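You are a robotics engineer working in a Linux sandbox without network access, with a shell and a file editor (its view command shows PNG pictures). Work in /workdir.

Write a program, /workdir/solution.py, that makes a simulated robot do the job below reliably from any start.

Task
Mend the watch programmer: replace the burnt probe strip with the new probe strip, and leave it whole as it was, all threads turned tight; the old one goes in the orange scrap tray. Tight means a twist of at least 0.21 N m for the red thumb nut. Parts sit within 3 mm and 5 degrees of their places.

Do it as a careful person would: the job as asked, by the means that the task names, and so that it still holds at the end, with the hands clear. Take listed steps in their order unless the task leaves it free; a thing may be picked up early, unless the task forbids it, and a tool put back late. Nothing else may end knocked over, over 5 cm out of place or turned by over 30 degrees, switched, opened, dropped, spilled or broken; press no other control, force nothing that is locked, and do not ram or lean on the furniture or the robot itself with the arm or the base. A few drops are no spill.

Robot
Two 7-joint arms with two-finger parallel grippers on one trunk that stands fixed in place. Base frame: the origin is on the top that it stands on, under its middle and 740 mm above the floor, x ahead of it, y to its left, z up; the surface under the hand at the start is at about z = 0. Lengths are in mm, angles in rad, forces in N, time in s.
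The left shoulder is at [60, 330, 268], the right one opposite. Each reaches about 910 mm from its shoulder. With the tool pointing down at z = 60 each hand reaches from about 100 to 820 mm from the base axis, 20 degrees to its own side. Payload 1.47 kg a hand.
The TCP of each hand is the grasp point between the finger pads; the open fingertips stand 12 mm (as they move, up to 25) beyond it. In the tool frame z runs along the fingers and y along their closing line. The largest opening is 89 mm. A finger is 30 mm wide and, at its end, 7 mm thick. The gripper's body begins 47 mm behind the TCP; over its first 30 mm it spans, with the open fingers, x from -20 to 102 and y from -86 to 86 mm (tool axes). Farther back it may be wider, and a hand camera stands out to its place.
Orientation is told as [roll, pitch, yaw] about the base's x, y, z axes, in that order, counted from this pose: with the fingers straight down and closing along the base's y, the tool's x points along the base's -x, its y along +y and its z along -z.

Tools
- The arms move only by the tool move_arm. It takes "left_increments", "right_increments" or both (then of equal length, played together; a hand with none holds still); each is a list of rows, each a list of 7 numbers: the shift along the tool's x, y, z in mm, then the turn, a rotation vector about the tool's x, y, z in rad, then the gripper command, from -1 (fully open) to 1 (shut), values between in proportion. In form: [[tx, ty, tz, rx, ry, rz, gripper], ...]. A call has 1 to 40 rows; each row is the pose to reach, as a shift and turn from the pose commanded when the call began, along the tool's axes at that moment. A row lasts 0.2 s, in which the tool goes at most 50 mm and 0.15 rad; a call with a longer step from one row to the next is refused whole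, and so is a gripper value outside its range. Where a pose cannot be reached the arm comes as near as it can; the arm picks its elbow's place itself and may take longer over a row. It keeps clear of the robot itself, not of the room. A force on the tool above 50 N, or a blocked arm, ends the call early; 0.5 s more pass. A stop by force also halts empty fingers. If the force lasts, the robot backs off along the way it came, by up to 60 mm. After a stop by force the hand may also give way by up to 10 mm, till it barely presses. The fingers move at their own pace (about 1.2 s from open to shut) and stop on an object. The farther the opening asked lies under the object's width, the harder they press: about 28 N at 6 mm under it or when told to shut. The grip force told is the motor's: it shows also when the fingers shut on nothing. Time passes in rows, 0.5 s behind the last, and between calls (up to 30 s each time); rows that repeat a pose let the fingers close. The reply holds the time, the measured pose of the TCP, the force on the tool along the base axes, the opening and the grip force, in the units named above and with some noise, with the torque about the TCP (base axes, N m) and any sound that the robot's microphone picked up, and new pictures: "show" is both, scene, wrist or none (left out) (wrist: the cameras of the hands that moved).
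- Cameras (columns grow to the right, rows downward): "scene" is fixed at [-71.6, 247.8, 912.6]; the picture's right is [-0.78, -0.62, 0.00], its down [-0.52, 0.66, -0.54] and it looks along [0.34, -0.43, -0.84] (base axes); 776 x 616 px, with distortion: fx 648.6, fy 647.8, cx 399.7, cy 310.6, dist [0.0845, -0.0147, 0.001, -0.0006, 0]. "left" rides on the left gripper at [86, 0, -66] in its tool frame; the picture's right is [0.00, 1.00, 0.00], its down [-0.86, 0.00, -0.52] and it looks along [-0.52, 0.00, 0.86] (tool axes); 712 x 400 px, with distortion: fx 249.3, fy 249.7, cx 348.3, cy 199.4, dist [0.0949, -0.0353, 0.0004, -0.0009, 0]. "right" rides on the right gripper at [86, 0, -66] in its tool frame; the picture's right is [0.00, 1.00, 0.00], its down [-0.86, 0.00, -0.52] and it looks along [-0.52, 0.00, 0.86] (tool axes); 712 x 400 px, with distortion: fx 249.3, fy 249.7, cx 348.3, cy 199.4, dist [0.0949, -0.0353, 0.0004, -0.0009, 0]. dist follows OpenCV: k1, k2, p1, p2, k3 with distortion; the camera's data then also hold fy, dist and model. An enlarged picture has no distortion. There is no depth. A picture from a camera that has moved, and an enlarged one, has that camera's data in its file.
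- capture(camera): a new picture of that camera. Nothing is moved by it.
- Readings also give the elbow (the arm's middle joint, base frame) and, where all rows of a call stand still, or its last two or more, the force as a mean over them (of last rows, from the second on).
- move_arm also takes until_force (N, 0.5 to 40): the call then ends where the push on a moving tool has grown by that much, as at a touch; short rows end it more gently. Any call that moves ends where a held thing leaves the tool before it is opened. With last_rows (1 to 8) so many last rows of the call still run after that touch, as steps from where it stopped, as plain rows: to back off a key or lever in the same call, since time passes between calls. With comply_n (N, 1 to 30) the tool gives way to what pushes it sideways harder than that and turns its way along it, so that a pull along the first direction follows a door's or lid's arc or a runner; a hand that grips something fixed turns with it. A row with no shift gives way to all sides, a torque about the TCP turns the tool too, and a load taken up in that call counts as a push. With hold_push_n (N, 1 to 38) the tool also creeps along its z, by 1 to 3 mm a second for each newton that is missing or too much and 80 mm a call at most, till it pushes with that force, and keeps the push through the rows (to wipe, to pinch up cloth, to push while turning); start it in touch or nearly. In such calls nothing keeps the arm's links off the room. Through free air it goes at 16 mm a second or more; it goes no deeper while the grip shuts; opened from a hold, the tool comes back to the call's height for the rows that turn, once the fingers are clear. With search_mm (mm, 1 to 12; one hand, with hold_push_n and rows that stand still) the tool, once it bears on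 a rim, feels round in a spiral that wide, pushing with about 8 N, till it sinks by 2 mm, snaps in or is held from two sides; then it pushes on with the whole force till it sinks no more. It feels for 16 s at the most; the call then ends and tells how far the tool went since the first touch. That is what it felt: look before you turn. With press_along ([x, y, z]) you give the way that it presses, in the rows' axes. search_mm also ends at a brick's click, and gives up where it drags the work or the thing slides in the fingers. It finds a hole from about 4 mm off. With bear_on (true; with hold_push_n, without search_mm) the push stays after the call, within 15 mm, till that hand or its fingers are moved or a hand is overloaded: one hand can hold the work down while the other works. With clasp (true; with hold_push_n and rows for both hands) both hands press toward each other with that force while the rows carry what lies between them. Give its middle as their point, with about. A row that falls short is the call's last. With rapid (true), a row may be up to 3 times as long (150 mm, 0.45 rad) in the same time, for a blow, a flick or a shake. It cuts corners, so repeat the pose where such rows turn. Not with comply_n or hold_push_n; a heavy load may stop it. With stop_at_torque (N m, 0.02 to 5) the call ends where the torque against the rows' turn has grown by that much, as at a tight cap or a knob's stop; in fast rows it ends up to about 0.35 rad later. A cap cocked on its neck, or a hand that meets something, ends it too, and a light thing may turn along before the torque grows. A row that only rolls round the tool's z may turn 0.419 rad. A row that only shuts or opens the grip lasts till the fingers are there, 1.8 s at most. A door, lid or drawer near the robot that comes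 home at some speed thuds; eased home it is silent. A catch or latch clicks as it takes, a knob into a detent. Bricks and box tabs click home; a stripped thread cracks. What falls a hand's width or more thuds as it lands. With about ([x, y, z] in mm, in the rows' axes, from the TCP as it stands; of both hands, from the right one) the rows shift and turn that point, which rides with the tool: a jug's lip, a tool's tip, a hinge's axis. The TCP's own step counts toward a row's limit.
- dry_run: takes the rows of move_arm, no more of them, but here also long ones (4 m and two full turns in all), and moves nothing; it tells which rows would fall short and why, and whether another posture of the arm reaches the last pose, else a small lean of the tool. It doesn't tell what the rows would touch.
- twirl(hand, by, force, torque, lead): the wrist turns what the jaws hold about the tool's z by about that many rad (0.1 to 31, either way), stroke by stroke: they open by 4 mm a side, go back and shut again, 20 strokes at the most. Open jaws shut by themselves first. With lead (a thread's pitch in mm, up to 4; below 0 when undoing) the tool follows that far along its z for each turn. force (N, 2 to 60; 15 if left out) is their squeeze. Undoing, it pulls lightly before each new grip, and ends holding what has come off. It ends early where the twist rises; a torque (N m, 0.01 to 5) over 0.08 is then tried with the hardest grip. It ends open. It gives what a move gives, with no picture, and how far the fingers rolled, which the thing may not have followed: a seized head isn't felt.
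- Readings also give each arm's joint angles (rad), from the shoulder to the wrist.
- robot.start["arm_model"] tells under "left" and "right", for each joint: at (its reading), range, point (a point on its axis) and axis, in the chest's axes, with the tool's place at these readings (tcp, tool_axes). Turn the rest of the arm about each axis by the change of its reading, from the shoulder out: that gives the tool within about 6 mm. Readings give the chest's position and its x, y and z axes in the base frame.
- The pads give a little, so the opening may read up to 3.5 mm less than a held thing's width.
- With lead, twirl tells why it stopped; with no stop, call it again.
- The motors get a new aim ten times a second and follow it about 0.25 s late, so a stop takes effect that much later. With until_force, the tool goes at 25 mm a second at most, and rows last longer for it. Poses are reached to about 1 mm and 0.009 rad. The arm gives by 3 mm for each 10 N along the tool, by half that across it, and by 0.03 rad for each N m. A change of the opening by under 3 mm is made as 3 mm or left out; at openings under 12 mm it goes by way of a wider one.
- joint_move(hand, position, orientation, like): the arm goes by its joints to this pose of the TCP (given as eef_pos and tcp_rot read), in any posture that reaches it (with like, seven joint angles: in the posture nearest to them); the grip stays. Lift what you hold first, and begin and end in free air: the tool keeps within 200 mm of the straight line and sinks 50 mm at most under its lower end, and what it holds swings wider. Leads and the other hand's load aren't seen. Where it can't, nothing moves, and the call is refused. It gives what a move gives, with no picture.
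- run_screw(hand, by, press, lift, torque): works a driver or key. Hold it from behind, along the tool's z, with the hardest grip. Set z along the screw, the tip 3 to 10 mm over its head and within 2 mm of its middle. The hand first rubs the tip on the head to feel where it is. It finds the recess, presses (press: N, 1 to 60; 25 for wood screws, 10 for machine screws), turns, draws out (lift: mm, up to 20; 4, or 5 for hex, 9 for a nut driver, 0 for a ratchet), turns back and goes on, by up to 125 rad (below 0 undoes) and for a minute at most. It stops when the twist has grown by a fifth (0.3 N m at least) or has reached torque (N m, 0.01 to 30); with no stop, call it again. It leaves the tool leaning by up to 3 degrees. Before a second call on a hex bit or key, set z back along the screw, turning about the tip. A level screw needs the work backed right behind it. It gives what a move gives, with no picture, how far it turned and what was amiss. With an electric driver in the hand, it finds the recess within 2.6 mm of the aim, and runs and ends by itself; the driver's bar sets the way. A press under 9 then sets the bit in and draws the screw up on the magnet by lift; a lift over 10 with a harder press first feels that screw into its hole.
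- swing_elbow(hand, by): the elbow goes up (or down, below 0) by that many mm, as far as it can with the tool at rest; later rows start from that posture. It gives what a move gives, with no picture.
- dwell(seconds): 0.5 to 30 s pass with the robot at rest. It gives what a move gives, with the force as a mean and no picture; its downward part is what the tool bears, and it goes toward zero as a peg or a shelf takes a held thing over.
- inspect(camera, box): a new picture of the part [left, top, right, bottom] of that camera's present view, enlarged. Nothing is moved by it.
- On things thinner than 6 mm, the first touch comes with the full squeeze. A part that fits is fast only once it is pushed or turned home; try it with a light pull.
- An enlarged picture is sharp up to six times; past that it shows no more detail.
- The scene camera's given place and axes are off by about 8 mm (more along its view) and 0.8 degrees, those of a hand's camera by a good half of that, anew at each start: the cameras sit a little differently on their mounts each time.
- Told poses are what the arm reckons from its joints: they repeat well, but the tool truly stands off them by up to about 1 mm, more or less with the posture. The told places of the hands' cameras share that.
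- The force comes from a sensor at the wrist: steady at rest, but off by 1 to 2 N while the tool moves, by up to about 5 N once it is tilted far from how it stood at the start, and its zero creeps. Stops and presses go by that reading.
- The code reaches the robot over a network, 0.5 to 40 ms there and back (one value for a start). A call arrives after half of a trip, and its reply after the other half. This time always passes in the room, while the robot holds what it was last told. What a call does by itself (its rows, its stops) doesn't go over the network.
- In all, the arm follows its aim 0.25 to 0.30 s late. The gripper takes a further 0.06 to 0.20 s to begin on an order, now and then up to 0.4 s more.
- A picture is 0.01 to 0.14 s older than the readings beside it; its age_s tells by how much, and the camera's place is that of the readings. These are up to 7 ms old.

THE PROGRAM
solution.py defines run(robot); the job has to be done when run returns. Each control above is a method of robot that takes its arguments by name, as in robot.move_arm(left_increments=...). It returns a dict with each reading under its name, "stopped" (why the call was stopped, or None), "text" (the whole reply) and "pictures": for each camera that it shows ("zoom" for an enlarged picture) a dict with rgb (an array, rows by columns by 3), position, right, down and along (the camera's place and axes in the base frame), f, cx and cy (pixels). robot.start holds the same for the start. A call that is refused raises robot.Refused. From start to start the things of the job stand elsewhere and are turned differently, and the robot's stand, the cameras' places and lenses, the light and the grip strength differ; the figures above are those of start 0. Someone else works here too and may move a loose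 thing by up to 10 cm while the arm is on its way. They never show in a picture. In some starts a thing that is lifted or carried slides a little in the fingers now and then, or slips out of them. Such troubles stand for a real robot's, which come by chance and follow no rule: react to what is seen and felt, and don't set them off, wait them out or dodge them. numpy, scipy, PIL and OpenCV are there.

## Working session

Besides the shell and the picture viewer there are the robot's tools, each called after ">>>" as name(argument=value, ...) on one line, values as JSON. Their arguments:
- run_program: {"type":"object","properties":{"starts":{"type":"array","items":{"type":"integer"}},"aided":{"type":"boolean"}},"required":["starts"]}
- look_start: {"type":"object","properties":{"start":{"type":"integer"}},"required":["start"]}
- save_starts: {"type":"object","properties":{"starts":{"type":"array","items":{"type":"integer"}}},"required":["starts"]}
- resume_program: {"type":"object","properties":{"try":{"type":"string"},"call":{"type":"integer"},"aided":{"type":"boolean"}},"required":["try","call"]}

Start 0 reads:
clock: 0.0
left_eef_pos: [390.1, -31.9, 314.0]
left_tcp_rot: [0.0, 0.0, 0.0]
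left_wrist_force: [0.0, 0.1, 0.0]
left_ft_torque: [-0.01, 0.0, 0.0]
left_grip_width: 88.8
left_grip_force: 0.0
left_joint angles: [0.754, 0.035, 0.079, 1.752, -0.002, 1.354, -2.309]
left_elbow: [103.1, 284.0, 558.8]
right_eef_pos: [354.0, -420.2, 323.6]
right_tcp_rot: [0.0, -0.002, 0.0]
right_wrist_force: [0.0, 0.1, -0.1]
right_ft_torque: [-0.01, 0.01, 0.0]
right_grip_width: 88.8
right_grip_force: 0.1
right_joint angles: [-0.93, -0.674, 0.447, 2.286, 0.276, 1.48, 2.546]
right_elbow: [-9.0, -200.2, 527.0]
chest position: [-0.1, 0.2, 267.9]
chest axes: [[1.0, 0.0, 0.0], [0.0, 1.0, 0.0], [0.0, 0.0, 1.0]]
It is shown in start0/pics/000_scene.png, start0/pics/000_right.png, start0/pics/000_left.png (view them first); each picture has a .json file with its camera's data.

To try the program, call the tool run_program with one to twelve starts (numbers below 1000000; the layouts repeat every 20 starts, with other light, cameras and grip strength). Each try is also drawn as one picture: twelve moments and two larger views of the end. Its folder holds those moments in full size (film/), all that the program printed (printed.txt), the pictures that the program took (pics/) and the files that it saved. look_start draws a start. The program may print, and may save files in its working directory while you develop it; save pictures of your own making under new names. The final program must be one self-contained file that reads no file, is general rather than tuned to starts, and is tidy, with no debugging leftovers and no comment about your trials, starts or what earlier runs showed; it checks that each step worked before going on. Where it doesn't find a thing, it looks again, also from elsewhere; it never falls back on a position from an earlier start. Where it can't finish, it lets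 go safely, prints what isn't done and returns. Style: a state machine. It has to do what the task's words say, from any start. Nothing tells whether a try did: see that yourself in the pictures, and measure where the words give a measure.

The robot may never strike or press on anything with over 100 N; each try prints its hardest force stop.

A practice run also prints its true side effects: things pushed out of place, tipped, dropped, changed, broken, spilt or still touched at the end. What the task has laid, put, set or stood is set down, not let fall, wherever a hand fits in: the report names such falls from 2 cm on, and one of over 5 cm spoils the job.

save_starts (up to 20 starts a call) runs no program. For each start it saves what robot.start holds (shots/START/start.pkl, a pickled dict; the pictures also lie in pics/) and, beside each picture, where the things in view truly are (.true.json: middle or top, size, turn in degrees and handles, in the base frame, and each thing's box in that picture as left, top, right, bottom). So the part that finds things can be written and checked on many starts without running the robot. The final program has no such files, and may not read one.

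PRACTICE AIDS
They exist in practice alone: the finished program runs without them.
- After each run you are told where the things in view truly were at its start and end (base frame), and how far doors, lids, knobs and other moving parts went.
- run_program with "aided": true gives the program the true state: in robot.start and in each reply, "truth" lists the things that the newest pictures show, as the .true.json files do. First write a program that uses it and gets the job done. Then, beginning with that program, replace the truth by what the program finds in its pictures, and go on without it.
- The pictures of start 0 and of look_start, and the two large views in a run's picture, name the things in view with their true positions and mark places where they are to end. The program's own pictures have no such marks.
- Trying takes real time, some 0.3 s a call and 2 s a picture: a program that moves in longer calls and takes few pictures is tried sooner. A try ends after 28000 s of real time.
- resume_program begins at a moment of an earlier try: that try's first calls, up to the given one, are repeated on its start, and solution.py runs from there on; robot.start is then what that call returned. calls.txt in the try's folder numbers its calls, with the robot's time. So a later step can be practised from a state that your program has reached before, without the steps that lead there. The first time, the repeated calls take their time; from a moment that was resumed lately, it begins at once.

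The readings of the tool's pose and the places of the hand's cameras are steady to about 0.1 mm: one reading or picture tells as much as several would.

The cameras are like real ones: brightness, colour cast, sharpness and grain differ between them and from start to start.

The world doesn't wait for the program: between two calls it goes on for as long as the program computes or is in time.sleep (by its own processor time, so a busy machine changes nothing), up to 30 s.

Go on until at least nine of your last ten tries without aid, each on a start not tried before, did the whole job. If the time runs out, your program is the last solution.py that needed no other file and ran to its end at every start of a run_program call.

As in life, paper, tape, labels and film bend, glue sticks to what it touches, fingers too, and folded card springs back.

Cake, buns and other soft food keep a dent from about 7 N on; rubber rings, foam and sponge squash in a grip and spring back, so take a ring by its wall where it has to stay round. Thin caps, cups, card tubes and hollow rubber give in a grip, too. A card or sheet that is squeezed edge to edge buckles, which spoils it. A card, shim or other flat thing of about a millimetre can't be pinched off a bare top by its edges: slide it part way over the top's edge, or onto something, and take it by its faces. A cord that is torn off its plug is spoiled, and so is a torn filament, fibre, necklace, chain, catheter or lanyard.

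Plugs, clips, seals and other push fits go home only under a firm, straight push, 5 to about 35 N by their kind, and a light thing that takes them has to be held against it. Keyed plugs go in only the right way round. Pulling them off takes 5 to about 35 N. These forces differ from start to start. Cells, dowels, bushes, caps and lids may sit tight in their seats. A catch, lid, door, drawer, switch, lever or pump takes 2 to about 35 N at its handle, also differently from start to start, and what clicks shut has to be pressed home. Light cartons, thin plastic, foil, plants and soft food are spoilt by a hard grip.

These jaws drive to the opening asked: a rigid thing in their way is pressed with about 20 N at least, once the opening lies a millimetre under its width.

```bash
cd /workdir; ls -laR . | head -50; cat start0/pics/*.json; nproc; free -g; python3 -V; pip list 2>/dev/null | head -60
```

```text
.:
total 16
drwxr-xr-x  4 agent agent 4096 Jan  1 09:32 .
drwxr-xr-x 22 root  root  4096 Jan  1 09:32 ..
drwxr-xr-x  2 agent agent 4096 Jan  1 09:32 pics
drwxr-xr-x  3 agent agent 4096 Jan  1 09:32 start0

./pics:
total 8
drwxr-xr-x 2 agent agent 4096 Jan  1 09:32 .
drwxr-xr-x 4 agent agent 4096 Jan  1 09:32 ..

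./start0:
total 12
drwxr-xr-x 3 agent agent 4096 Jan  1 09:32 .
drwxr-xr-x 4 agent agent 4096 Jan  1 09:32 ..
drwxr-xr-x 2 agent agent 4096 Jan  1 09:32 pics

./start0/pics:
total 1448
drwxr-xr-x 2 agent agent   4096 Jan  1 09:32 .
drwxr-xr-x 3 agent agent   4096 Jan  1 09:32 ..
-rw-r--r-- 1 agent agent    272 Jan  1  1970 000_left.json
-rw-r--r-- 1 agent agent 429138 Jan  1  1970 000_left.png
-rw-r--r-- 1 agent agent    272 Jan  1  1970 000_right.json
-rw-r--r-- 1 agent agent 436404 Jan  1  1970 000_right.png
-rw-r--r-- 1 agent agent    274 Jan  1  1970 000_scene.json
-rw-r--r-- 1 agent agent 591846 Jan  1  1970 000_scene.png
{"position": [304.2, -32.5, 381.3], "right": [0.0011, 1.0, -0.0002], "down": [0.8574, -0.0009, 0.5148], "along": [0.5148, -0.0007, -0.8574], "f": 249.3, "cx": 348.3, "cy": 199.4, "fy": 249.7, "dist": [0.0949, -0.0353, 0.0004, -0.0009, 0], "model": "radial", "age_s": 0.02}{"position": [267.8, -419.4, 390.3], "right": [0.0006, 1.0, 0.0006], "down": [0.8563, -0.0008, 0.5165], "along": [0.5165, 0.0002, -0.8563], "f": 249.3, "cx": 348.3, "cy": 199.4, "fy": 249.7, "dist": [0.0949, -0.0353, 0.0004, -0.0009, 0], "model": "radial", "age_s": 0.041}{"position": [-71.6, 247.8, 912.6], "right": [-0.7828, -0.6223, 0.0], "down": [-0.5224, 0.6572, -0.5434], "along": [0.3381, -0.4253, -0.8395], "f": 648.6, "cx": 399.7, "cy": 310.6, "fy": 647.8, "dist": [0.0845, -0.0147, 0.001, -0.0006, 0], "model": "radial", "age_s": 0.048}2
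               total        used        free      shared  buff/cache   available
Mem:               3           0           3           0           0           3
Swap:              0           0           0
Python 3.13.15
```

View /workdir/start0/pics/000_scene.png

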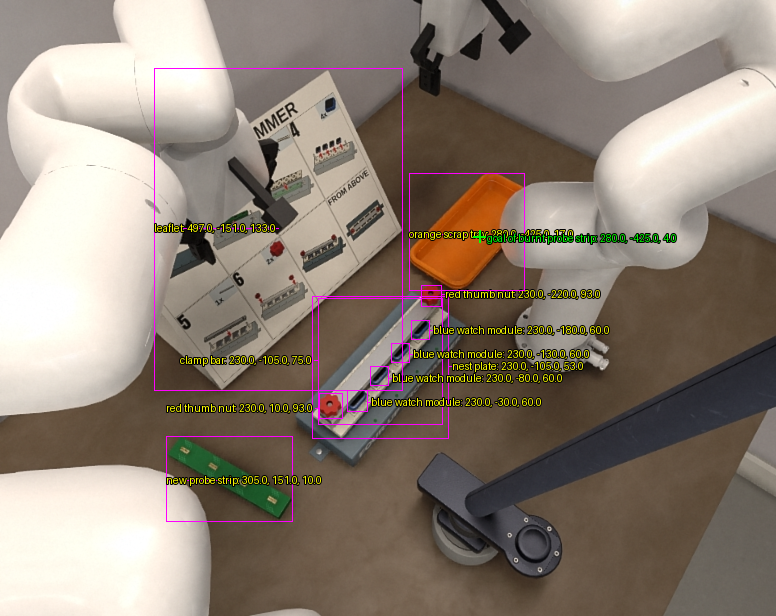

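View /workdir/start0/pics/000_right.png

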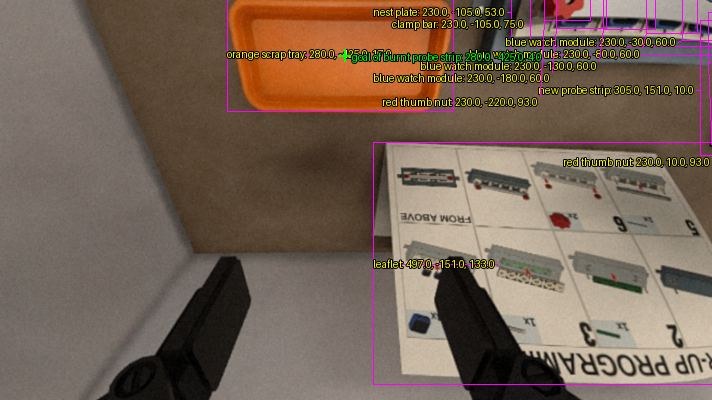

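View /workdir/start0/pics/000_left.png

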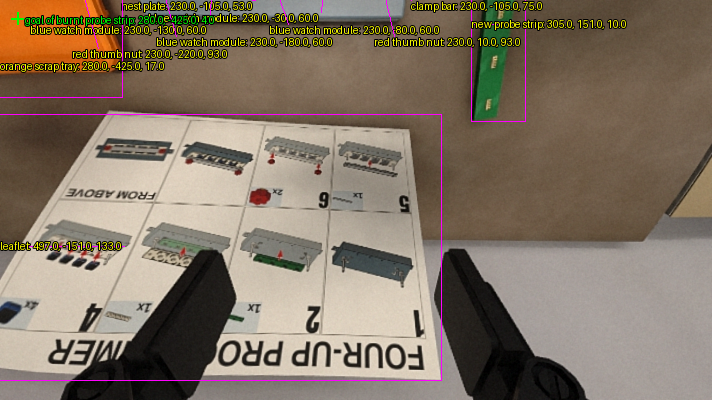

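>>> save_starts(starts=[0,1,2,3,4,5,6,7,8,9,10,11,12,13,14,15,16,17,18,19])

```text
shots/0: start.pkl, pics/000_scene.true.json, pics/000_right.true.json, pics/000_left.true.json
shots/1: start.pkl, pics/000_scene.true.json, pics/000_right.true.json, pics/000_left.true.json
shots/2: start.pkl, pics/000_scene.true.json, pics/000_right.true.json, pics/000_left.true.json
shots/3: start.pkl, pics/000_scene.true.json, pics/000_right.true.json, pics/000_left.true.json
shots/4: start.pkl, pics/000_scene.true.json, pics/000_right.true.json, pics/000_left.true.json
shots/5: start.pkl, pics/000_scene.true.json, pics/000_right.true.json, pics/000_left.true.json
shots/6: start.pkl, pics/000_scene.true.json, pics/000_right.true.json, pics/000_left.true.json
shots/7: start.pkl, pics/000_scene.true.json, pics/000_right.true.json, pics/000_left.true.json
shots/8: start.pkl, pics/000_scene.true.json, pics/000_right.true.json, pics/000_left.true.json
shots/9: start.pkl, pics/000_scene.true.json, pics/000_right.true.json, pics/000_left.true.json
shots/10: start.pkl, pics/000_scene.true.json, pics/000_right.true.json, pics/000_left.true.json
shots/11: start.pkl, pics/000_scene.true.json, pics/000_right.true.json, pics/000_left.true.json
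shots/12: start.pkl, pics/000_scene.true.json, pics/000_right.true.json, pics/000_left.true.json
shots/13: start.pkl, pics/000_scene.true.json, pics/000_right.true.json, pics/000_left.true.json
shots/14: start.pkl, pics/000_scene.true.json, pics/000_right.true.json, pics/000_left.true.json
shots/15: start.pkl, pics/000_scene.true.json, pics/000_right.true.json, pics/000_left.true.json
shots/16: start.pkl, pics/000_scene.true.json, pics/000_right.true.json, pics/000_left.true.json
shots/17: start.pkl, pics/000_scene.true.json, pics/000_right.true.json, pics/000_left.true.json
shots/18: start.pkl, pics/000_scene.true.json, pics/000_right.true.json, pics/000_left.true.json
shots/19: start.pkl, pics/000_scene.true.json, pics/000_right.true.json, pics/000_left.true.json
```

```bash
cd /workdir; ls -R shots | head -40; python3 -c "
import numpy, scipy, cv2, PIL; print(numpy.__version__, scipy.__version__, cv2.__version__, PIL.__version__)
import matplotlib"
```

```text
shots:
0
1
10
11
12
13
14
15
16
17
18
19
2
3
4
5
6
7
8
9

shots/0:
pics
start.pkl

shots/0/pics:
000_left.json
000_left.png
000_left.true.json
000_right.json
000_right.png
000_right.true.json
000_scene.json
000_scene.png
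000_scene.true.json

shots/1:
pics
start.pkl
2.3.5 1.16.1 4.12.0 12.3.0Traceback (most recent call last):
  File "<string>", line 3, in <module>
    import matplotlib
ModuleNotFoundError: No module named 'matplotlib'
```

```bash
cd /workdir; cat shots/0/pics/000_scene.true.json; echo; python3 -c "
import pickle
d=pickle.load(open('shots/0/start.pkl','rb'))
for k,v in d.items():
    if k=='pictures':
        for c,p in v.items(): print(c,{a:(b if a!='rgb' else b.shape) for a,b in p.items()})
    else: print(k,repr(v))
"
```

```text
{"time_s": 0.0, "things": [{"name": "new probe strip", "centre": [305.0, 151.0, 10.0], "size": [190.0, 30.0, 20.0], "yaw": -171.0, "tilt": 0, "foot_top_z": [0.0, 20.0], "box": [166, 436, 292, 521]}, {"name": "nest plate", "centre": [230.0, -105.0, 53.0], "size": [256.0, 54.0, 12.0], "yaw": -90.0, "tilt": 0, "foot_top_z": [47.0, 58.0], "box": [312, 296, 448, 438]}, {"name": "clamp bar", "centre": [230.0, -105.0, 75.0], "size": [256.0, 24.0, 18.0], "yaw": -90.0, "tilt": 0, "foot_top_z": [66.0, 84.0], "box": [318, 298, 442, 424]}, {"name": "blue watch module", "centre": [230.0, -30.0, 60.0], "size": [33.0, 39.0, 11.0], "yaw": -90.0, "tilt": 0, "foot_top_z": [55.0, 66.0], "box": [347, 390, 367, 411]}, {"name": "blue watch module", "centre": [230.0, -80.0, 60.0], "size": [33.0, 39.0, 11.0], "yaw": -90.0, "tilt": 0, "foot_top_z": [55.0, 66.0], "box": [370, 366, 388, 385]}, {"name": "blue watch module", "centre": [230.0, -130.0, 60.0], "size": [33.0, 39.0, 11.0], "yaw": -90.0, "tilt": 0, "foot_top_z": [55.0, 66.0], "box": [391, 343, 409, 362]}, {"name": "blue watch module", "centre": [230.0, -180.0, 60.0], "size": [33.0, 39.0, 11.0], "yaw": -90.0, "tilt": 0, "foot_top_z": [55.0, 66.0], "box": [411, 320, 429, 339]}, {"name": "red thumb nut", "centre":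 [230.0, 10.0, 93.0], "size": [30.0, 30.0, 19.0], "yaw": -90.0, "tilt": 0, "foot_top_z": [84.0, 103.0], "box": [319, 393, 342, 418]}, {"name": "red thumb nut", "centre": [230.0, -220.0, 93.0], "size": [30.0, 30.0, 19.0], "yaw": -90.0, "tilt": 0, "foot_top_z": [84.0, 103.0], "box": [421, 285, 441, 306]}, {"name": "orange scrap tray", "top": [280.0, -425.0, 4.0], "size": [226.0, 86.0], "yaw": -90.0}, {"name": "leaflet", "centre": [497.0, -151.0, 133.0], "size": [420.0, 193.0, 265.0], "yaw": -93.0, "tilt": 0, "foot_top_z": [0.0, 265.0], "box": [154, 68, 402, 390]}, {"name": "orange scrap tray", "centre": [280.0, -425.0, 17.0], "size": [260.0, 120.0, 34.0], "yaw": -90.0, "tilt": 0, "foot_top_z": [0.0, 34.0], "box": [409, 173, 524, 290]}]}
stopped None
text 'clock: 0.0\nleft_eef_pos: [390.1, -31.9, 314.0]\nleft_tcp_rot: [0.0, 0.0, 0.0]\nleft_wrist_force: [0.0, 0.1, 0.0]\nleft_ft_torque: [-0.01, 0.0, 0.0]\nleft_grip_width: 88.8\nleft_grip_force: 0.0\nleft_joint angles: [0.754, 0.035, 0.079, 1.752, -0.002, 1.354, -2.309]\nleft_elbow: [103.1, 284.0, 558.8]\nright_eef_pos: [354.0, -420.2, 323.6]\nright_tcp_rot: [0.0, -0.002, 0.0]\nright_wrist_force: [0.0, 0.1, -0.1]\nright_ft_torque: [-0.01, 0.01, 0.0]\nright_grip_width: 88.8\nright_grip_force: 0.1\nright_joint angles: [-0.93, -0.674, 0.447, 2.286, 0.276, 1.48, 2.546]\nright_elbow: [-9.0, -200.2, 527.0]\nchest position: [-0.1, 0.2, 267.9]\nchest axes: [[1.0, 0.0, 0.0], [0.0, 1.0, 0.0], [0.0, 0.0, 1.0]]'
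clock 0.0
left_eef_pos [390.1, -31.9, 314.0]
left_tcp_rot [0.0, 0.0, 0.0]
left_wrist_force [0.0, 0.1, 0.0]
left_ft_torque [-0.01, 0.0, 0.0]
left_grip_width 88.8
left_grip_force 0.0
left_joint angles [0.754, 0.035, 0.079, 1.752, -0.002, 1.354, -2.309]
left_elbow [103.1, 284.0, 558.8]
right_eef_pos [354.0, -420.2, 323.6]
right_tcp_rot [0.0, -0.002, 0.0]
right_wrist_force [0.0, 0.1, -0.1]
right_ft_torque [-0.01, 0.01, 0.0]
right_grip_width 88.8
right_grip_force 0.1
right_joint angles [-0.93, -0.674, 0.447, 2.286, 0.276, 1.48, 2.546]
right_elbow [-9.0, -200.2, 527.0]
chest position [-0.1, 0.2, 267.9]
chest axes [[1.0, 0.0, 0.0], [0.0, 1.0, 0.0], [0.0, 0.0, 1.0]]
scene {'position': array([-71.6, 247.8, 912.6]), 'right': array([-0.7828, -0.6223,  0.    ]), 'down': array([-0.5224,  0.6572, -0.5434]), 'along': array([ 0.3381, -0.4253, -0.8395]), 'f': 648.6, 'cx': 399.7, 'cy': 310.6, 'fy': 647.8, 'dist': array([ 0.0845, -0.0147,  0.001 , -0.0006,  0.    ]), 'model': 'radial', 'age_s': 0.048, 'rgb': (616, 776, 3)}
right {'position': array([ 267.8, -419.4,  390.3]), 'right': array([6.e-04, 1.e+00, 6.e-04]), 'down': array([ 8.563e-01, -8.000e-04,  5.165e-01]), 'along': array([ 5.165e-01,  2.000e-04, -8.563e-01]), 'f': 249.3, 'cx': 348.3, 'cy': 199.4, 'fy': 249.7, 'dist': array([ 0.0949, -0.0353,  0.0004, -0.0009,  0.    ]), 'model': 'radial', 'age_s': 0.041, 'rgb': (400, 712, 3)}
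left {'position': array([304.2, -32.5, 381.3]), 'right': array([ 1.1e-03,  1.0e+00, -2.0e-04]), 'down': array([ 0.8574, -0.0009,  0.5148]), 'along': array([ 5.148e-01, -7.000e-04, -8.574e-01]), 'f': 249.3, 'cx': 348.3, 'cy': 199.4, 'fy': 249.7, 'dist': array([ 0.0949, -0.0353,  0.0004, -0.0009,  0.    ]), 'model': 'radial', 'age_s': 0.02, 'rgb': (400, 712, 3)}
arm_model {'left': {'at': [0.75398, 0.0356, 0.07889, 1.75196, -0.00244, 1.35438, -2.30907], 'range': [[-3.05433, 3.05433], [-2.02458, 2.05949], [-3.05433, 3.05433], [-0.05236, 3.15905], [-3.05433, 3.05433], [-1.65806, 3.10669], [-3.05433, 3.05433]], 'point': [[60.0, 330.0, 0.0], [60.0, 330.0, 0.0], [67.6, 322.9, 292.9], [102.9, 284.0, 291.0], [339.2, 24.3, 293.0], [339.2, 24.3, 293.0], [390.2, -32.0, 196.0]], 'axis': [[0.0, 0.0, -1.0], [0.6845, 0.729, 0.0], [-0.0259, 0.0243, -0.9994], [0.7398, 0.6728, -0.0028], [-0.6566, 0.7229, 0.215], [0.7402, 0.6724, -0.0004], [0.0004, 0.0001, 1.0]], 'slides': [False, False, False, False, False, False, False], 'tcp': [390.1, -32.0, 46.2], 'tool_axes': [[-1.0, 0.0008, 0.0004], [0.0008, 1.0, -0.0001], [-0.0004, -0.0001, -1.0]]}, 'right': {'at': [-0.92939, -0.67317, 0.44698, 2.28708, 0.27506, 1.48074, 2.54574], 'range': [[-3.05433, 3.05433], [-2.02458, 2.05949], [-3.05433, 3.05433], [-0.05236, 3.15905], [-3.05433, 3.05433], [-1.65806, 3.10669], [-3.05433, 3.05433]], 'point': [[60.0, -330.0, 0.0], [60.0, -330.0, 0.0], [-49.3, -183.6, 229.1], [-9.0, -199.7, 258.6], [290.6, -377.5, 302.4], [290.6, -377.5, 302.4], [353.7, -420.2, 205.4]], 'axis': [[0.0, 0.0, 1.0], [0.8013, 0.5983, 0.0], [-0.373, 0.4996, 0.7818], [0.5204, 0.8103, -0.2696], [0.8243, -0.5591, -0.0893], [0.5614, 0.8276, 0.0011], [0.0012, 0.0005, -1.0]], 'slides': [False, False, False, False, False, False, False], 'tcp': [353.8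, -420.1, 55.6], 'tool_axes': [[-1.0, 0.0002, -0.0012], [0.0002, 1.0, 0.0005], [0.0012, 0.0005, -1.0]]}}
```

```bash
cd /workdir; cat > tab.py <<'E'
import json,pickle,numpy as np
for s in range(20):
    d=pickle.load(open(f'shots/{s}/start.pkl','rb'))
    T={}
    for c in ('scene','left','right'):
        for t in json.load(open(f'shots/{s}/pics/000_{c}.true.json'))['things']:
            if 'centre' in t: T[(t['name'],tuple(t['centre']))]=t
    print('==',s,'L',d['left_eef_pos'],d['left_tcp_rot'],'R',d['right_eef_pos'],d['right_tcp_rot'],'chest',d['chest position'],'cam',d['pictures']['scene']['position'])
    for (n,c),t in T.items():
        if n in('blue watch module','clamp bar'): continue
        print('   ',n,c,t['size'],t['yaw'],t['tilt'])
    print('    mods',[(t['centre'],t['yaw']) for (n,c),t in T.items() if n=='blue watch module'])
E
python3 tab.py
python3 -c "
from PIL import Image
for k in range(2):
    W=Image.new('RGB',(776*2,616*2))
    for i in range(4):
        W.paste(Image.open(f'shots/{k*4+i}/pics/000_scene.png'),((i%2)*776,(i//2)*616))
    W.save(f'm{k}.png')
"
```

```text
== 0 L [390.1, -31.9, 314.0] [0.0, 0.0, 0.0] R [354.0, -420.2, 323.6] [0.0, -0.002, 0.0] chest [-0.1, 0.2, 267.9] cam [-71.6 247.8 912.6]
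    new probe strip (305.0, 151.0, 10.0) [190.0, 30.0, 20.0] -171.0 0
    nest plate (230.0, -105.0, 53.0) [256.0, 54.0, 12.0] -90.0 0
    red thumb nut (230.0, 10.0, 93.0) [30.0, 30.0, 19.0] -90.0 0
    red thumb nut (230.0, -220.0, 93.0) [30.0, 30.0, 19.0] -90.0 0
    leaflet (497.0, -151.0, 133.0) [420.0, 193.0, 265.0] -93.0 0
    orange scrap tray (280.0, -425.0, 17.0) [260.0, 120.0, 34.0] -90.0 0
    mods [([230.0, -30.0, 60.0], -90.0), ([230.0, -80.0, 60.0], -90.0), ([230.0, -130.0, 60.0], -90.0), ([230.0, -180.0, 60.0], -90.0)]
== 1 L [389.4, 44.0, 305.1] [0.002, 0.0, 0.002] R [511.8, -373.6, 286.5] [0.0, 0.0, 0.002] chest [-0.1, 0.1, 268.1] cam [ -15.  -240.2 1035. ]
    new probe strip (269.0, 228.0, 10.0) [190.0, 30.0, 20.0] -36.0 0
    nest plate (280.0, -55.0, 53.0) [256.0, 54.0, 12.0] -90.0 0
    red thumb nut (280.0, 60.0, 93.0) [30.0, 30.0, 19.0] -90.0 0
    red thumb nut (280.0, -170.0, 93.0) [30.0, 30.0, 19.0] -90.0 0
    leaflet (545.0, 24.0, 133.0) [420.0, 193.0, 265.0] -88.0 0
    orange scrap tray (330.0, -375.0, 17.0) [260.0, 120.0, 34.0] -90.0 0
    mods [([280.0, 20.0, 60.0], -90.0), ([280.0, -30.0, 60.0], -90.0), ([280.0, -80.0, 60.0], -90.0), ([280.0, -130.0, 60.0], -90.0)]
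== 2 L [408.7, 217.6, 288.2] [-0.002, 0.0, 0.003] R [369.7, -130.9, 360.7] [0.0, 0.0, 0.0] chest [-0.2, 0.0, 267.9] cam [ -72.   115.  1062.8]
    new probe strip (201.0, 242.0, 10.0) [190.0, 30.0, 20.0] 169.0 0
    nest plate (380.0, 95.0, 53.0) [256.0, 54.0, 12.0] -90.0 0
    red thumb nut (380.0, 210.0, 93.0) [30.0, 30.0, 19.0] -90.0 0
    red thumb nut (380.0, -20.0, 93.0) [30.0, 30.0, 19.0] -90.0 0
    leaflet (609.0, 223.0, 133.0) [420.0, 193.0, 265.0] -90.0 0
    orange scrap tray (430.0, -225.0, 17.0) [260.0, 120.0, 34.0] -90.0 0
    mods [([380.0, 170.0, 60.0], -90.0), ([380.0, 120.0, 60.0], -90.0), ([380.0, 70.0, 60.0], -90.0), ([380.0, 20.0, 60.0], -90.0)]
== 3 L [317.8, -46.2, 381.2] [-0.005, 0.002, 0.004] R [409.6, -510.7, 384.4] [0.0, 0.0, 0.0] chest [-0.0, 0.2, 268.0] cam [ -92.8  -28.6 1050. ]
    new probe strip (171.0, 140.0, 10.0) [190.0, 30.0, 20.0] 3.0 0
    nest plate (230.0, -205.0, 53.0) [256.0, 54.0, 12.0] -90.0 0
    red thumb nut (230.0, -90.0, 93.0) [30.0, 30.0, 19.0] -90.0 0
    red thumb nut (230.0, -320.0, 93.0) [30.0, 30.0, 19.0] -90.0 0
    leaflet (475.0, -125.0, 133.0) [420.0, 193.0, 265.0] -94.0 0
    orange scrap tray (280.0, -525.0, 17.0) [260.0, 120.0, 34.0] -90.0 0
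    mods [([230.0, -130.0, 60.0], -90.0), ([230.0, -180.0, 60.0], -90.0), ([230.0, -230.0, 60.0], -90.0), ([230.0, -280.0, 60.0], -90.0)]
== 4 L [384.4, 72.1, 336.7] [0.0, 0.0, 0.0] R [465.6, -385.6, 299.3] [0.0, 0.001, 0.0] chest [0.1, -0.1, 268.0] cam [-96.5  -3.9 775.3]
    new probe strip (255.0, 382.0, 10.0) [190.0, 30.0, 20.0] -178.0 0
    nest plate (230.0, -55.0, 53.0) [256.0, 54.0, 12.0] -90.0 0
    red thumb nut (230.0, 60.0, 93.0) [30.0, 30.0, 19.0] -90.0 0
    red thumb nut (230.0, -170.0, 93.0) [30.0, 30.0, 19.0] -90.0 0
    leaflet (446.0, 7.0, 133.0) [420.0, 193.0, 265.0] -96.0 0
    orange scrap tray (280.0, -375.0, 17.0) [260.0, 120.0, 34.0] -90.0 0
    mods [([230.0, 20.0, 60.0], -90.0), ([230.0, -30.0, 60.0], -90.0), ([230.0, -80.0, 60.0], -90.0), ([230.0, -130.0, 60.0], -90.0)]
== 5 L [377.9, 102.5, 300.8] [0.0, 0.0, 0.0] R [354.5, -166.4, 357.3] [0.0, 0.0, 0.002] chest [0.1, 0.0, 268.0] cam [ -80.     4.7 1055.8]
    new probe strip (269.0, 280.0, 10.0) [190.0, 30.0, 20.0] 133.0 0
    nest plate (280.0, -5.0, 53.0) [256.0, 54.0, 12.0] -90.0 0
    red thumb nut (280.0, 110.0, 93.0) [30.0, 30.0, 19.0] -90.0 0
    red thumb nut (280.0, -120.0, 93.0) [30.0, 30.0, 19.0] -90.0 0
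    leaflet (528.0, -48.0, 133.0) [420.0, 193.0, 265.0] -92.0 0
    orange scrap tray (330.0, -325.0, 17.0) [260.0, 120.0, 34.0] -90.0 0
    mods [([280.0, 70.0, 60.0], -90.0), ([280.0, 20.0, 60.0], -90.0), ([280.0, -30.0, 60.0], -90.0), ([280.0, -80.0, 60.0], -90.0)]
== 6 L [462.8, 10.3, 339.6] [0.0, 0.0, 0.0] R [422.6, -405.5, 336.8] [0.002, 0.0, 0.0] chest [0.0, -0.1, 268.1] cam [ -36.  -122.1 1072.7]
    new probe strip (276.0, 245.0, 10.0) [190.0, 30.0, 20.0] -86.0 0
    nest plate (230.0, -55.0, 53.0) [256.0, 54.0, 12.0] -90.0 0
    red thumb nut (230.0, 60.0, 93.0) [30.0, 30.0, 19.0] -90.0 0
    red thumb nut (230.0, -170.0, 93.0) [30.0, 30.0, 19.0] -90.0 0
    leaflet (509.0, 65.0, 133.0) [420.0, 193.0, 265.0] -92.0 0
    orange scrap tray (280.0, -375.0, 17.0) [260.0, 120.0, 34.0] -90.0 0
    mods [([230.0, 20.0, 60.0], -90.0), ([230.0, -30.0, 60.0], -90.0), ([230.0, -80.0, 60.0], -90.0), ([230.0, -130.0, 60.0], -90.0)]
== 7 L [384.5, -75.3, 369.3] [0.002, 0.0, 0.0] R [431.5, -447.1, 347.6] [0.0, 0.0, 0.002] chest [-0.1, -0.1, 268.1] cam [ -89.5   -8.9 1346. ]
    new probe strip (285.0, 62.0, 10.0) [190.0, 30.0, 20.0] 160.0 0
    nest plate (280.0, -155.0, 53.0) [256.0, 54.0, 12.0] -90.0 0
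    red thumb nut (280.0, -40.0, 93.0) [30.0, 30.0, 19.0] -90.0 0
    red thumb nut (280.0, -270.0, 93.0) [30.0, 30.0, 19.0] -90.0 0
    orange scrap tray (330.0, -475.0, 17.0) [260.0, 120.0, 34.0] -90.0 0
    leaflet (528.0, -226.0, 133.0) [420.0, 193.0, 265.0] -96.0 0
    mods [([280.0, -80.0, 60.0], -90.0), ([280.0, -130.0, 60.0], -90.0), ([280.0, -180.0, 60.0], -90.0), ([280.0, -230.0, 60.0], -90.0)]
== 8 L [369.5, 129.0, 315.0] [0.0, 0.0, 0.0] R [327.8, -214.2, 365.0] [0.0, 0.0, 0.0] chest [-0.0, 0.1, 268.0] cam [ -36.4   89.4 1079.8]
    new probe strip (286.0, 312.0, 10.0) [190.0, 30.0, 20.0] -95.0 0
    nest plate (280.0, -5.0, 53.0) [256.0, 54.0, 12.0] -90.0 0
    red thumb nut (280.0, 110.0, 93.0) [30.0, 30.0, 19.0] -90.0 0
    red thumb nut (280.0, -120.0, 93.0) [30.0, 30.0, 19.0] -90.0 0
    leaflet (508.0, 64.0, 133.0) [420.0, 193.0, 265.0] -101.0 0
    orange scrap tray (330.0, -325.0, 17.0) [260.0, 120.0, 34.0] -90.0 0
    mods [([280.0, 70.0, 60.0], -90.0), ([280.0, 20.0, 60.0], -90.0), ([280.0, -30.0, 60.0], -90.0), ([280.0, -80.0, 60.0], -90.0)]
== 9 L [463.0, -1.7, 359.9] [0.0, 0.0, 0.002] R [462.1, -474.8, 299.4] [0.002, -0.002, 0.0] chest [-0.0, -0.1, 267.9] cam [ -29.   -36.  1080.7]
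    new probe strip (320.0, 225.0, 10.0) [190.0, 30.0, 20.0] 55.0 0
    nest plate (280.0, -105.0, 53.0) [256.0, 54.0, 12.0] -90.0 0
    red thumb nut (280.0, 10.0, 93.0) [30.0, 30.0, 19.0] -90.0 0
    red thumb nut (280.0, -220.0, 93.0) [30.0, 30.0, 19.0] -90.0 0
    leaflet (560.0, -92.0, 133.0) [420.0, 193.0, 265.0] -89.0 0
    orange scrap tray (330.0, -425.0, 17.0) [260.0, 120.0, 34.0] -90.0 0
    mods [([280.0, -30.0, 60.0], -90.0), ([280.0, -80.0, 60.0], -90.0), ([280.0, -130.0, 60.0], -90.0), ([280.0, -180.0, 60.0], -90.0)]
== 10 L [461.8, 31.4, 379.9] [0.0, -0.002, 0.0] R [410.4, -400.4, 301.6] [0.002, 0.0, 0.0] chest [-0.1, -0.1, 268.2] cam [ -50.6 -111.9 1091.4]
    new probe strip (229.0, 327.0, 10.0) [190.0, 30.0, 20.0] 146.0 0
    nest plate (230.0, -55.0, 53.0) [256.0, 54.0, 12.0] -90.0 0
    red thumb nut (230.0, 60.0, 93.0) [30.0, 30.0, 19.0] -90.0 0
    red thumb nut (230.0, -170.0, 93.0) [30.0, 30.0, 19.0] -90.0 0
    orange scrap tray (280.0, -375.0, 17.0) [260.0, 120.0, 34.0] -90.0 0
    leaflet (497.0, -102.0, 133.0) [420.0, 193.0, 265.0] -94.0 0
    mods [([230.0, 20.0, 60.0], -90.0), ([230.0, -30.0, 60.0], -90.0), ([230.0, -80.0, 60.0], -90.0), ([230.0, -130.0, 60.0], -90.0)]
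== 11 L [387.5, 52.1, 328.0] [-0.002, 0.0, -0.003] R [399.4, -234.0, 337.6] [0.0, 0.0, -0.001] chest [0.1, -0.1, 268.2] cam [-228.5  141.7  880.4]
    new probe strip (191.0, 206.0, 10.0) [190.0, 30.0, 20.0] 161.0 0
    nest plate (308.0, -53.0, 53.0) [256.0, 54.0, 12.0] -45.0 0
    red thumb nut (226.0, 28.0, 93.0) [30.0, 30.0, 19.0] -45.0 0
    red thumb nut (389.0, -134.0, 93.0) [30.0, 30.0, 19.0] -45.0 0
    leaflet (465.0, 181.0, 133.0) [420.0, 193.0, 265.0] -45.0 0
    orange scrap tray (569.0, -244.0, 17.0) [260.0, 120.0, 34.0] -45.0 0
    mods [([255.0, 0.0, 60.0], -45.0), ([290.0, -35.0, 60.0], -45.0), ([325.0, -71.0, 60.0], -45.0), ([361.0, -106.0, 60.0], -45.0)]
== 12 L [388.8, -50.0, 332.6] [0.0, -0.002, 0.0] R [350.9, -517.5, 344.3] [0.0, 0.0, 0.0] chest [-0.1, 0.1, 268.0] cam [-134.   244.6  826.4]
    new probe strip (345.0, 96.0, 10.0) [190.0, 30.0, 20.0] 152.0 0
    nest plate (330.0, -155.0, 53.0) [256.0, 54.0, 12.0] -90.0 0
    red thumb nut (330.0, -40.0, 93.0) [30.0, 30.0, 19.0] -90.0 0
    red thumb nut (330.0, -270.0, 93.0) [30.0, 30.0, 19.0] -90.0 0
    leaflet (587.0, -157.0, 133.0) [420.0, 193.0, 265.0] -90.0 0
    orange scrap tray (380.0, -475.0, 17.0) [260.0, 120.0, 34.0] -90.0 0
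    mods [([330.0, -80.0, 60.0], -90.0), ([330.0, -130.0, 60.0], -90.0), ([330.0, -180.0, 60.0], -90.0), ([330.0, -230.0, 60.0], -90.0)]
== 13 L [316.6, -50.3, 378.8] [0.0, 0.0, 0.002] R [353.2, -534.6, 331.0] [-0.002, 0.0, 0.002] chest [-0.0, -0.1, 267.9] cam [-182.2  335.   733. ]
    new probe strip (222.0, 23.0, 10.0) [190.0, 30.0, 20.0] 123.0 0
    nest plate (230.0, -205.0, 53.0) [256.0, 54.0, 12.0] -90.0 0
    red thumb nut (230.0, -90.0, 93.0) [30.0, 30.0, 19.0] -90.0 0
    red thumb nut (230.0, -320.0, 93.0) [30.0, 30.0, 19.0] -90.0 0
    orange scrap tray (280.0, -525.0, 17.0) [260.0, 120.0, 34.0] -90.0 0
    leaflet (497.0, -229.0, 133.0) [420.0, 193.0, 265.0] -94.0 0
    mods [([230.0, -130.0, 60.0], -90.0), ([230.0, -180.0, 60.0], -90.0), ([230.0, -230.0, 60.0], -90.0), ([230.0, -280.0, 60.0], -90.0)]
== 14 L [315.7, -51.6, 378.5] [0.0, 0.0, 0.0] R [380.2, -522.2, 294.5] [0.0, 0.0, 0.0] chest [-0.2, 0.1, 268.1] cam [ -87.7   -9.3 1079.1]
    new probe strip (114.0, 71.0, 10.0) [190.0, 30.0, 20.0] 106.0 0
    nest plate (230.0, -205.0, 53.0) [256.0, 54.0, 12.0] -90.0 0
    red thumb nut (230.0, -90.0, 93.0) [30.0, 30.0, 19.0] -90.0 0
    red thumb nut (230.0, -320.0, 93.0) [30.0, 30.0, 19.0] -90.0 0
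    orange scrap tray (280.0, -525.0, 17.0) [260.0, 120.0, 34.0] -90.0 0
    leaflet (464.0, -145.0, 133.0) [420.0, 193.0, 265.0] -85.0 0
    mods [([230.0, -130.0, 60.0], -90.0), ([230.0, -180.0, 60.0], -90.0), ([230.0, -230.0, 60.0], -90.0), ([230.0, -280.0, 60.0], -90.0)]
== 15 L [318.0, -40.4, 368.2] [0.002, -0.004, -0.002] R [431.2, -495.7, 287.1] [0.0, 0.0, 0.0] chest [0.0, 0.1, 268.1] cam [ -77.4   78.9 1067.4]
    new probe strip (212.0, 197.0, 10.0) [190.0, 30.0, 20.0] -109.0 0
    nest plate (280.0, -105.0, 53.0) [256.0, 54.0, 12.0] -90.0 0
    red thumb nut (280.0, 10.0, 93.0) [30.0, 30.0, 19.0] -90.0 0
    red thumb nut (280.0, -220.0, 93.0) [30.0, 30.0, 19.0] -90.0 0
    orange scrap tray (330.0, -425.0, 17.0) [260.0, 120.0, 34.0] -90.0 0
    leaflet (483.0, -51.0, 133.0) [420.0, 193.0, 265.0] -81.0 0
    mods [([280.0, -30.0, 60.0], -90.0), ([280.0, -80.0, 60.0], -90.0), ([280.0, -130.0, 60.0], -90.0), ([280.0, -180.0, 60.0], -90.0)]
== 16 L [456.2, -77.4, 285.8] [0.002, 0.0, 0.0] R [389.8, -490.7, 326.5] [0.002, -0.002, -0.002] chest [0.0, 0.1, 267.9] cam [  14.2    6.4 1050.8]
    new probe strip (323.0, 112.0, 10.0) [190.0, 30.0, 20.0] 110.0 0
    nest plate (280.0, -155.0, 53.0) [256.0, 54.0, 12.0] -90.0 0
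    red thumb nut (280.0, -40.0, 93.0) [30.0, 30.0, 19.0] -90.0 0
    red thumb nut (280.0, -270.0, 93.0) [30.0, 30.0, 19.0] -90.0 0
    leaflet (533.0, -96.0, 133.0) [420.0, 193.0, 265.0] -86.0 0
    orange scrap tray (330.0, -475.0, 17.0) [260.0, 120.0, 34.0] -90.0 0
    mods [([280.0, -80.0, 60.0], -90.0), ([280.0, -130.0, 60.0], -90.0), ([280.0, -180.0, 60.0], -90.0), ([280.0, -230.0, 60.0], -90.0)]
== 17 L [408.5, 217.8, 324.9] [0.0, 0.0, 0.002] R [358.6, -157.6, 355.0] [0.0, 0.0, 0.0] chest [-0.0, 0.1, 268.0] cam [ -40.1  -43.7 1060.5]
    new probe strip (189.0, 244.0, 10.0) [190.0, 30.0, 20.0] -101.0 0
    nest plate (330.0, 45.0, 53.0) [256.0, 54.0, 12.0] -90.0 0
    red thumb nut (330.0, 160.0, 93.0) [30.0, 30.0, 19.0] -90.0 0
    red thumb nut (330.0, -70.0, 93.0) [30.0, 30.0, 19.0] -90.0 0
    leaflet (583.0, 64.0, 133.0) [420.0, 193.0, 265.0] -99.0 0
    orange scrap tray (380.0, -275.0, 17.0) [260.0, 120.0, 34.0] -90.0 0
    mods [([330.0, 120.0, 60.0], -90.0), ([330.0, 70.0, 60.0], -90.0), ([330.0, 20.0, 60.0], -90.0), ([330.0, -30.0, 60.0], -90.0)]
== 18 L [335.9, 201.8, 349.9] [0.0, 0.002, 0.002] R [355.8, -162.9, 368.2] [0.0, -0.003, 0.002] chest [-0.1, 0.0, 268.0] cam [ -27.5  177.4 1083.1]
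    new probe strip (219.0, 302.0, 10.0) [190.0, 30.0, 20.0] -135.0 0
    nest plate (330.0, 45.0, 53.0) [256.0, 54.0, 12.0] -90.0 0
    red thumb nut (330.0, 160.0, 93.0) [30.0, 30.0, 19.0] -90.0 0
    red thumb nut (330.0, -70.0, 93.0) [30.0, 30.0, 19.0] -90.0 0
    leaflet (493.0, 93.0, 133.0) [420.0, 193.0, 265.0] -92.0 0
    orange scrap tray (380.0, -275.0, 17.0) [260.0, 120.0, 34.0] -90.0 0
    mods [([330.0, 120.0, 60.0], -90.0), ([330.0, 70.0, 60.0], -90.0), ([330.0, 20.0, 60.0], -90.0), ([330.0, -30.0, 60.0], -90.0)]
== 19 L [372.3, 120.0, 316.8] [0.0, 0.0, -0.002] R [341.3, -191.6, 376.5] [0.0, 0.0, 0.0] chest [0.0, -0.0, 268.0] cam [  54.2 -156.1 1073.6]
    new probe strip (218.0, 273.0, 10.0) [190.0, 30.0, 20.0] -58.0 0
    nest plate (343.0, -18.0, 53.0) [256.0, 54.0, 12.0] -45.0 0
    red thumb nut (262.0, 64.0, 93.0) [30.0, 30.0, 19.0] -45.0 0
    red thumb nut (424.0, -99.0, 93.0) [30.0, 30.0, 19.0] -45.0 0
    leaflet (542.0, 101.0, 133.0) [420.0, 193.0, 265.0] -44.0 0
    orange scrap tray (605.0, -209.0, 17.0) [260.0, 120.0, 34.0] -45.0 0
    mods [([290.0, 35.0, 60.0], -45.0), ([325.0, 0.0, 60.0], -45.0), ([361.0, -35.0, 60.0], -45.0), ([396.0, -71.0, 60.0], -45.0)]
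```

View /workdir/m0.png

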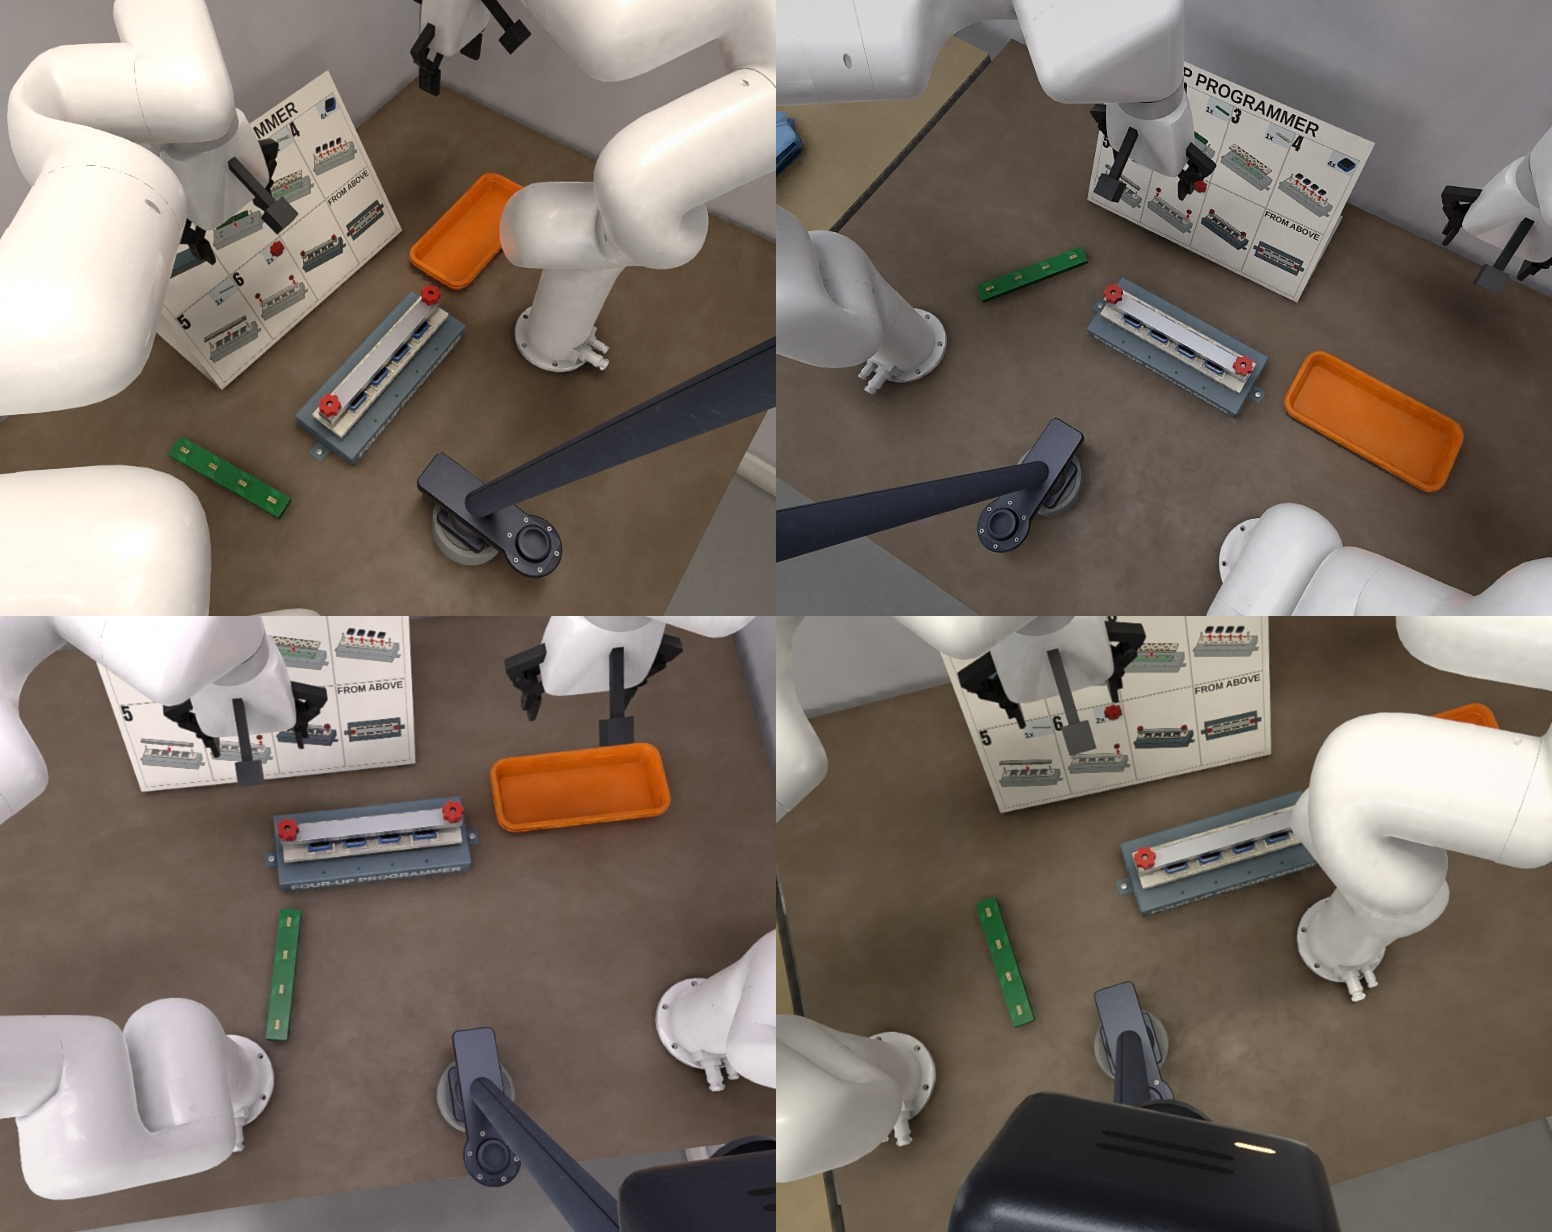

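```bash
mkdir -p /workdir/dev; cd /workdir; cat > dev/base.py <<'E'
import numpy as np, cv2, json, pickle
from scipy.spatial.transform import Rotation as Rot
R0=np.diag([-1.,1.,-1.])
def rot_of(rpy): return Rot.from_euler('xyz',rpy).as_matrix()@R0
def down(yaw,pitch=0.): return Rot.from_euler('z',yaw).as_matrix()@Rot.from_euler('y',pitch).as_matrix()@R0
class Arm:
    def __init__(s,robot,name):
        s.r=robot; s.n=name; s.last=robot.start
        s.p=np.array(robot.start[name+'_eef_pos'],float); s.R=rot_of(robot.start[name+'_tcp_rot'])
        s.g=-1.
    def sync(s,rep):
        s.last=rep
        s.p=np.array(rep[s.n+'_eef_pos'],float); s.R=rot_of(rep[s.n+'_tcp_rot'])
    def go(s,p=None,R=None,g=None,step=40.,hold=0,**kw):
        p=s.p if p is None else np.array(p,float); R=s.R if R is None else R
        if g is not None: s.g=g
        d=s.R.T@(p-s.p); rv=Rot.from_matrix(s.R.T@R).as_rotvec()
        n=max(1,int(np.ceil(max(np.linalg.norm(d)/step,np.linalg.norm(rv)/0.14))))
        rows=[list(d*(i+1)/n)+list(rv*(i+1)/n)+[s.g] for i in range(n)]
        rows+= [rows[-1]]*hold
        rep=s.r.move_arm(**{s.n+'_increments':[[float(x) for x in r] for r in rows]},**kw)
        s.last=rep
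        if rep['stopped']: print('STOP',rep['stopped']); s.sync(rep)
        else: s.p,s.R=p,R
        return rep
def grip(w): return float(np.clip(1-2*w/89.,-1,1))
E
cat dev/base.py > solution.py; cat >> solution.py <<'E'
def run(robot):
    L=Arm(robot,'left'); R=Arm(robot,'right')
    print([m for m in dir(robot) if not m.startswith('_')])
    print(robot.start.get('truth'))
    rep=L.go([300,330,300]); print(rep['text']); print(rep.keys())
    rep=robot.capture(camera='scene'); print(rep['text'])
    rep=robot.inspect(camera='scene',box=[300,50,470,200]); print(rep['text']); print({k:v for k,v in rep['pictures']['zoom'].items() if k!='rgb'},rep['pictures']['zoom']['rgb'].shape)
    robot.inspect(camera='scene',box=[440,90,610,240])
    robot.inspect(camera='scene',box=[300,130,470,280])
    robot.inspect(camera='scene',box=[430,170,600,320])
    robot.inspect(camera='scene',box=[300,270,500,430])
    robot.inspect(camera='scene',box=[190,230,330,320])
    L.go([290,-55,220],show='wrist')
    rep=robot.inspect(camera='left',box=[180,40,520,260]);print({k:v for k,v in rep['pictures']['zoom'].items() if k!='rgb'},rep['pictures']['zoom']['rgb'].shape)
    L.go([250,-55,130],down(0,-0.5),show='wrist')
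    L.go([300,60,150],down(0,0),show='wrist')
    L.go([300,100,170],down(-1.57,0),show='wrist')
    L.go([270,228,100],down(0.94,0),show='wrist')
E
```

```text
(no output)
```

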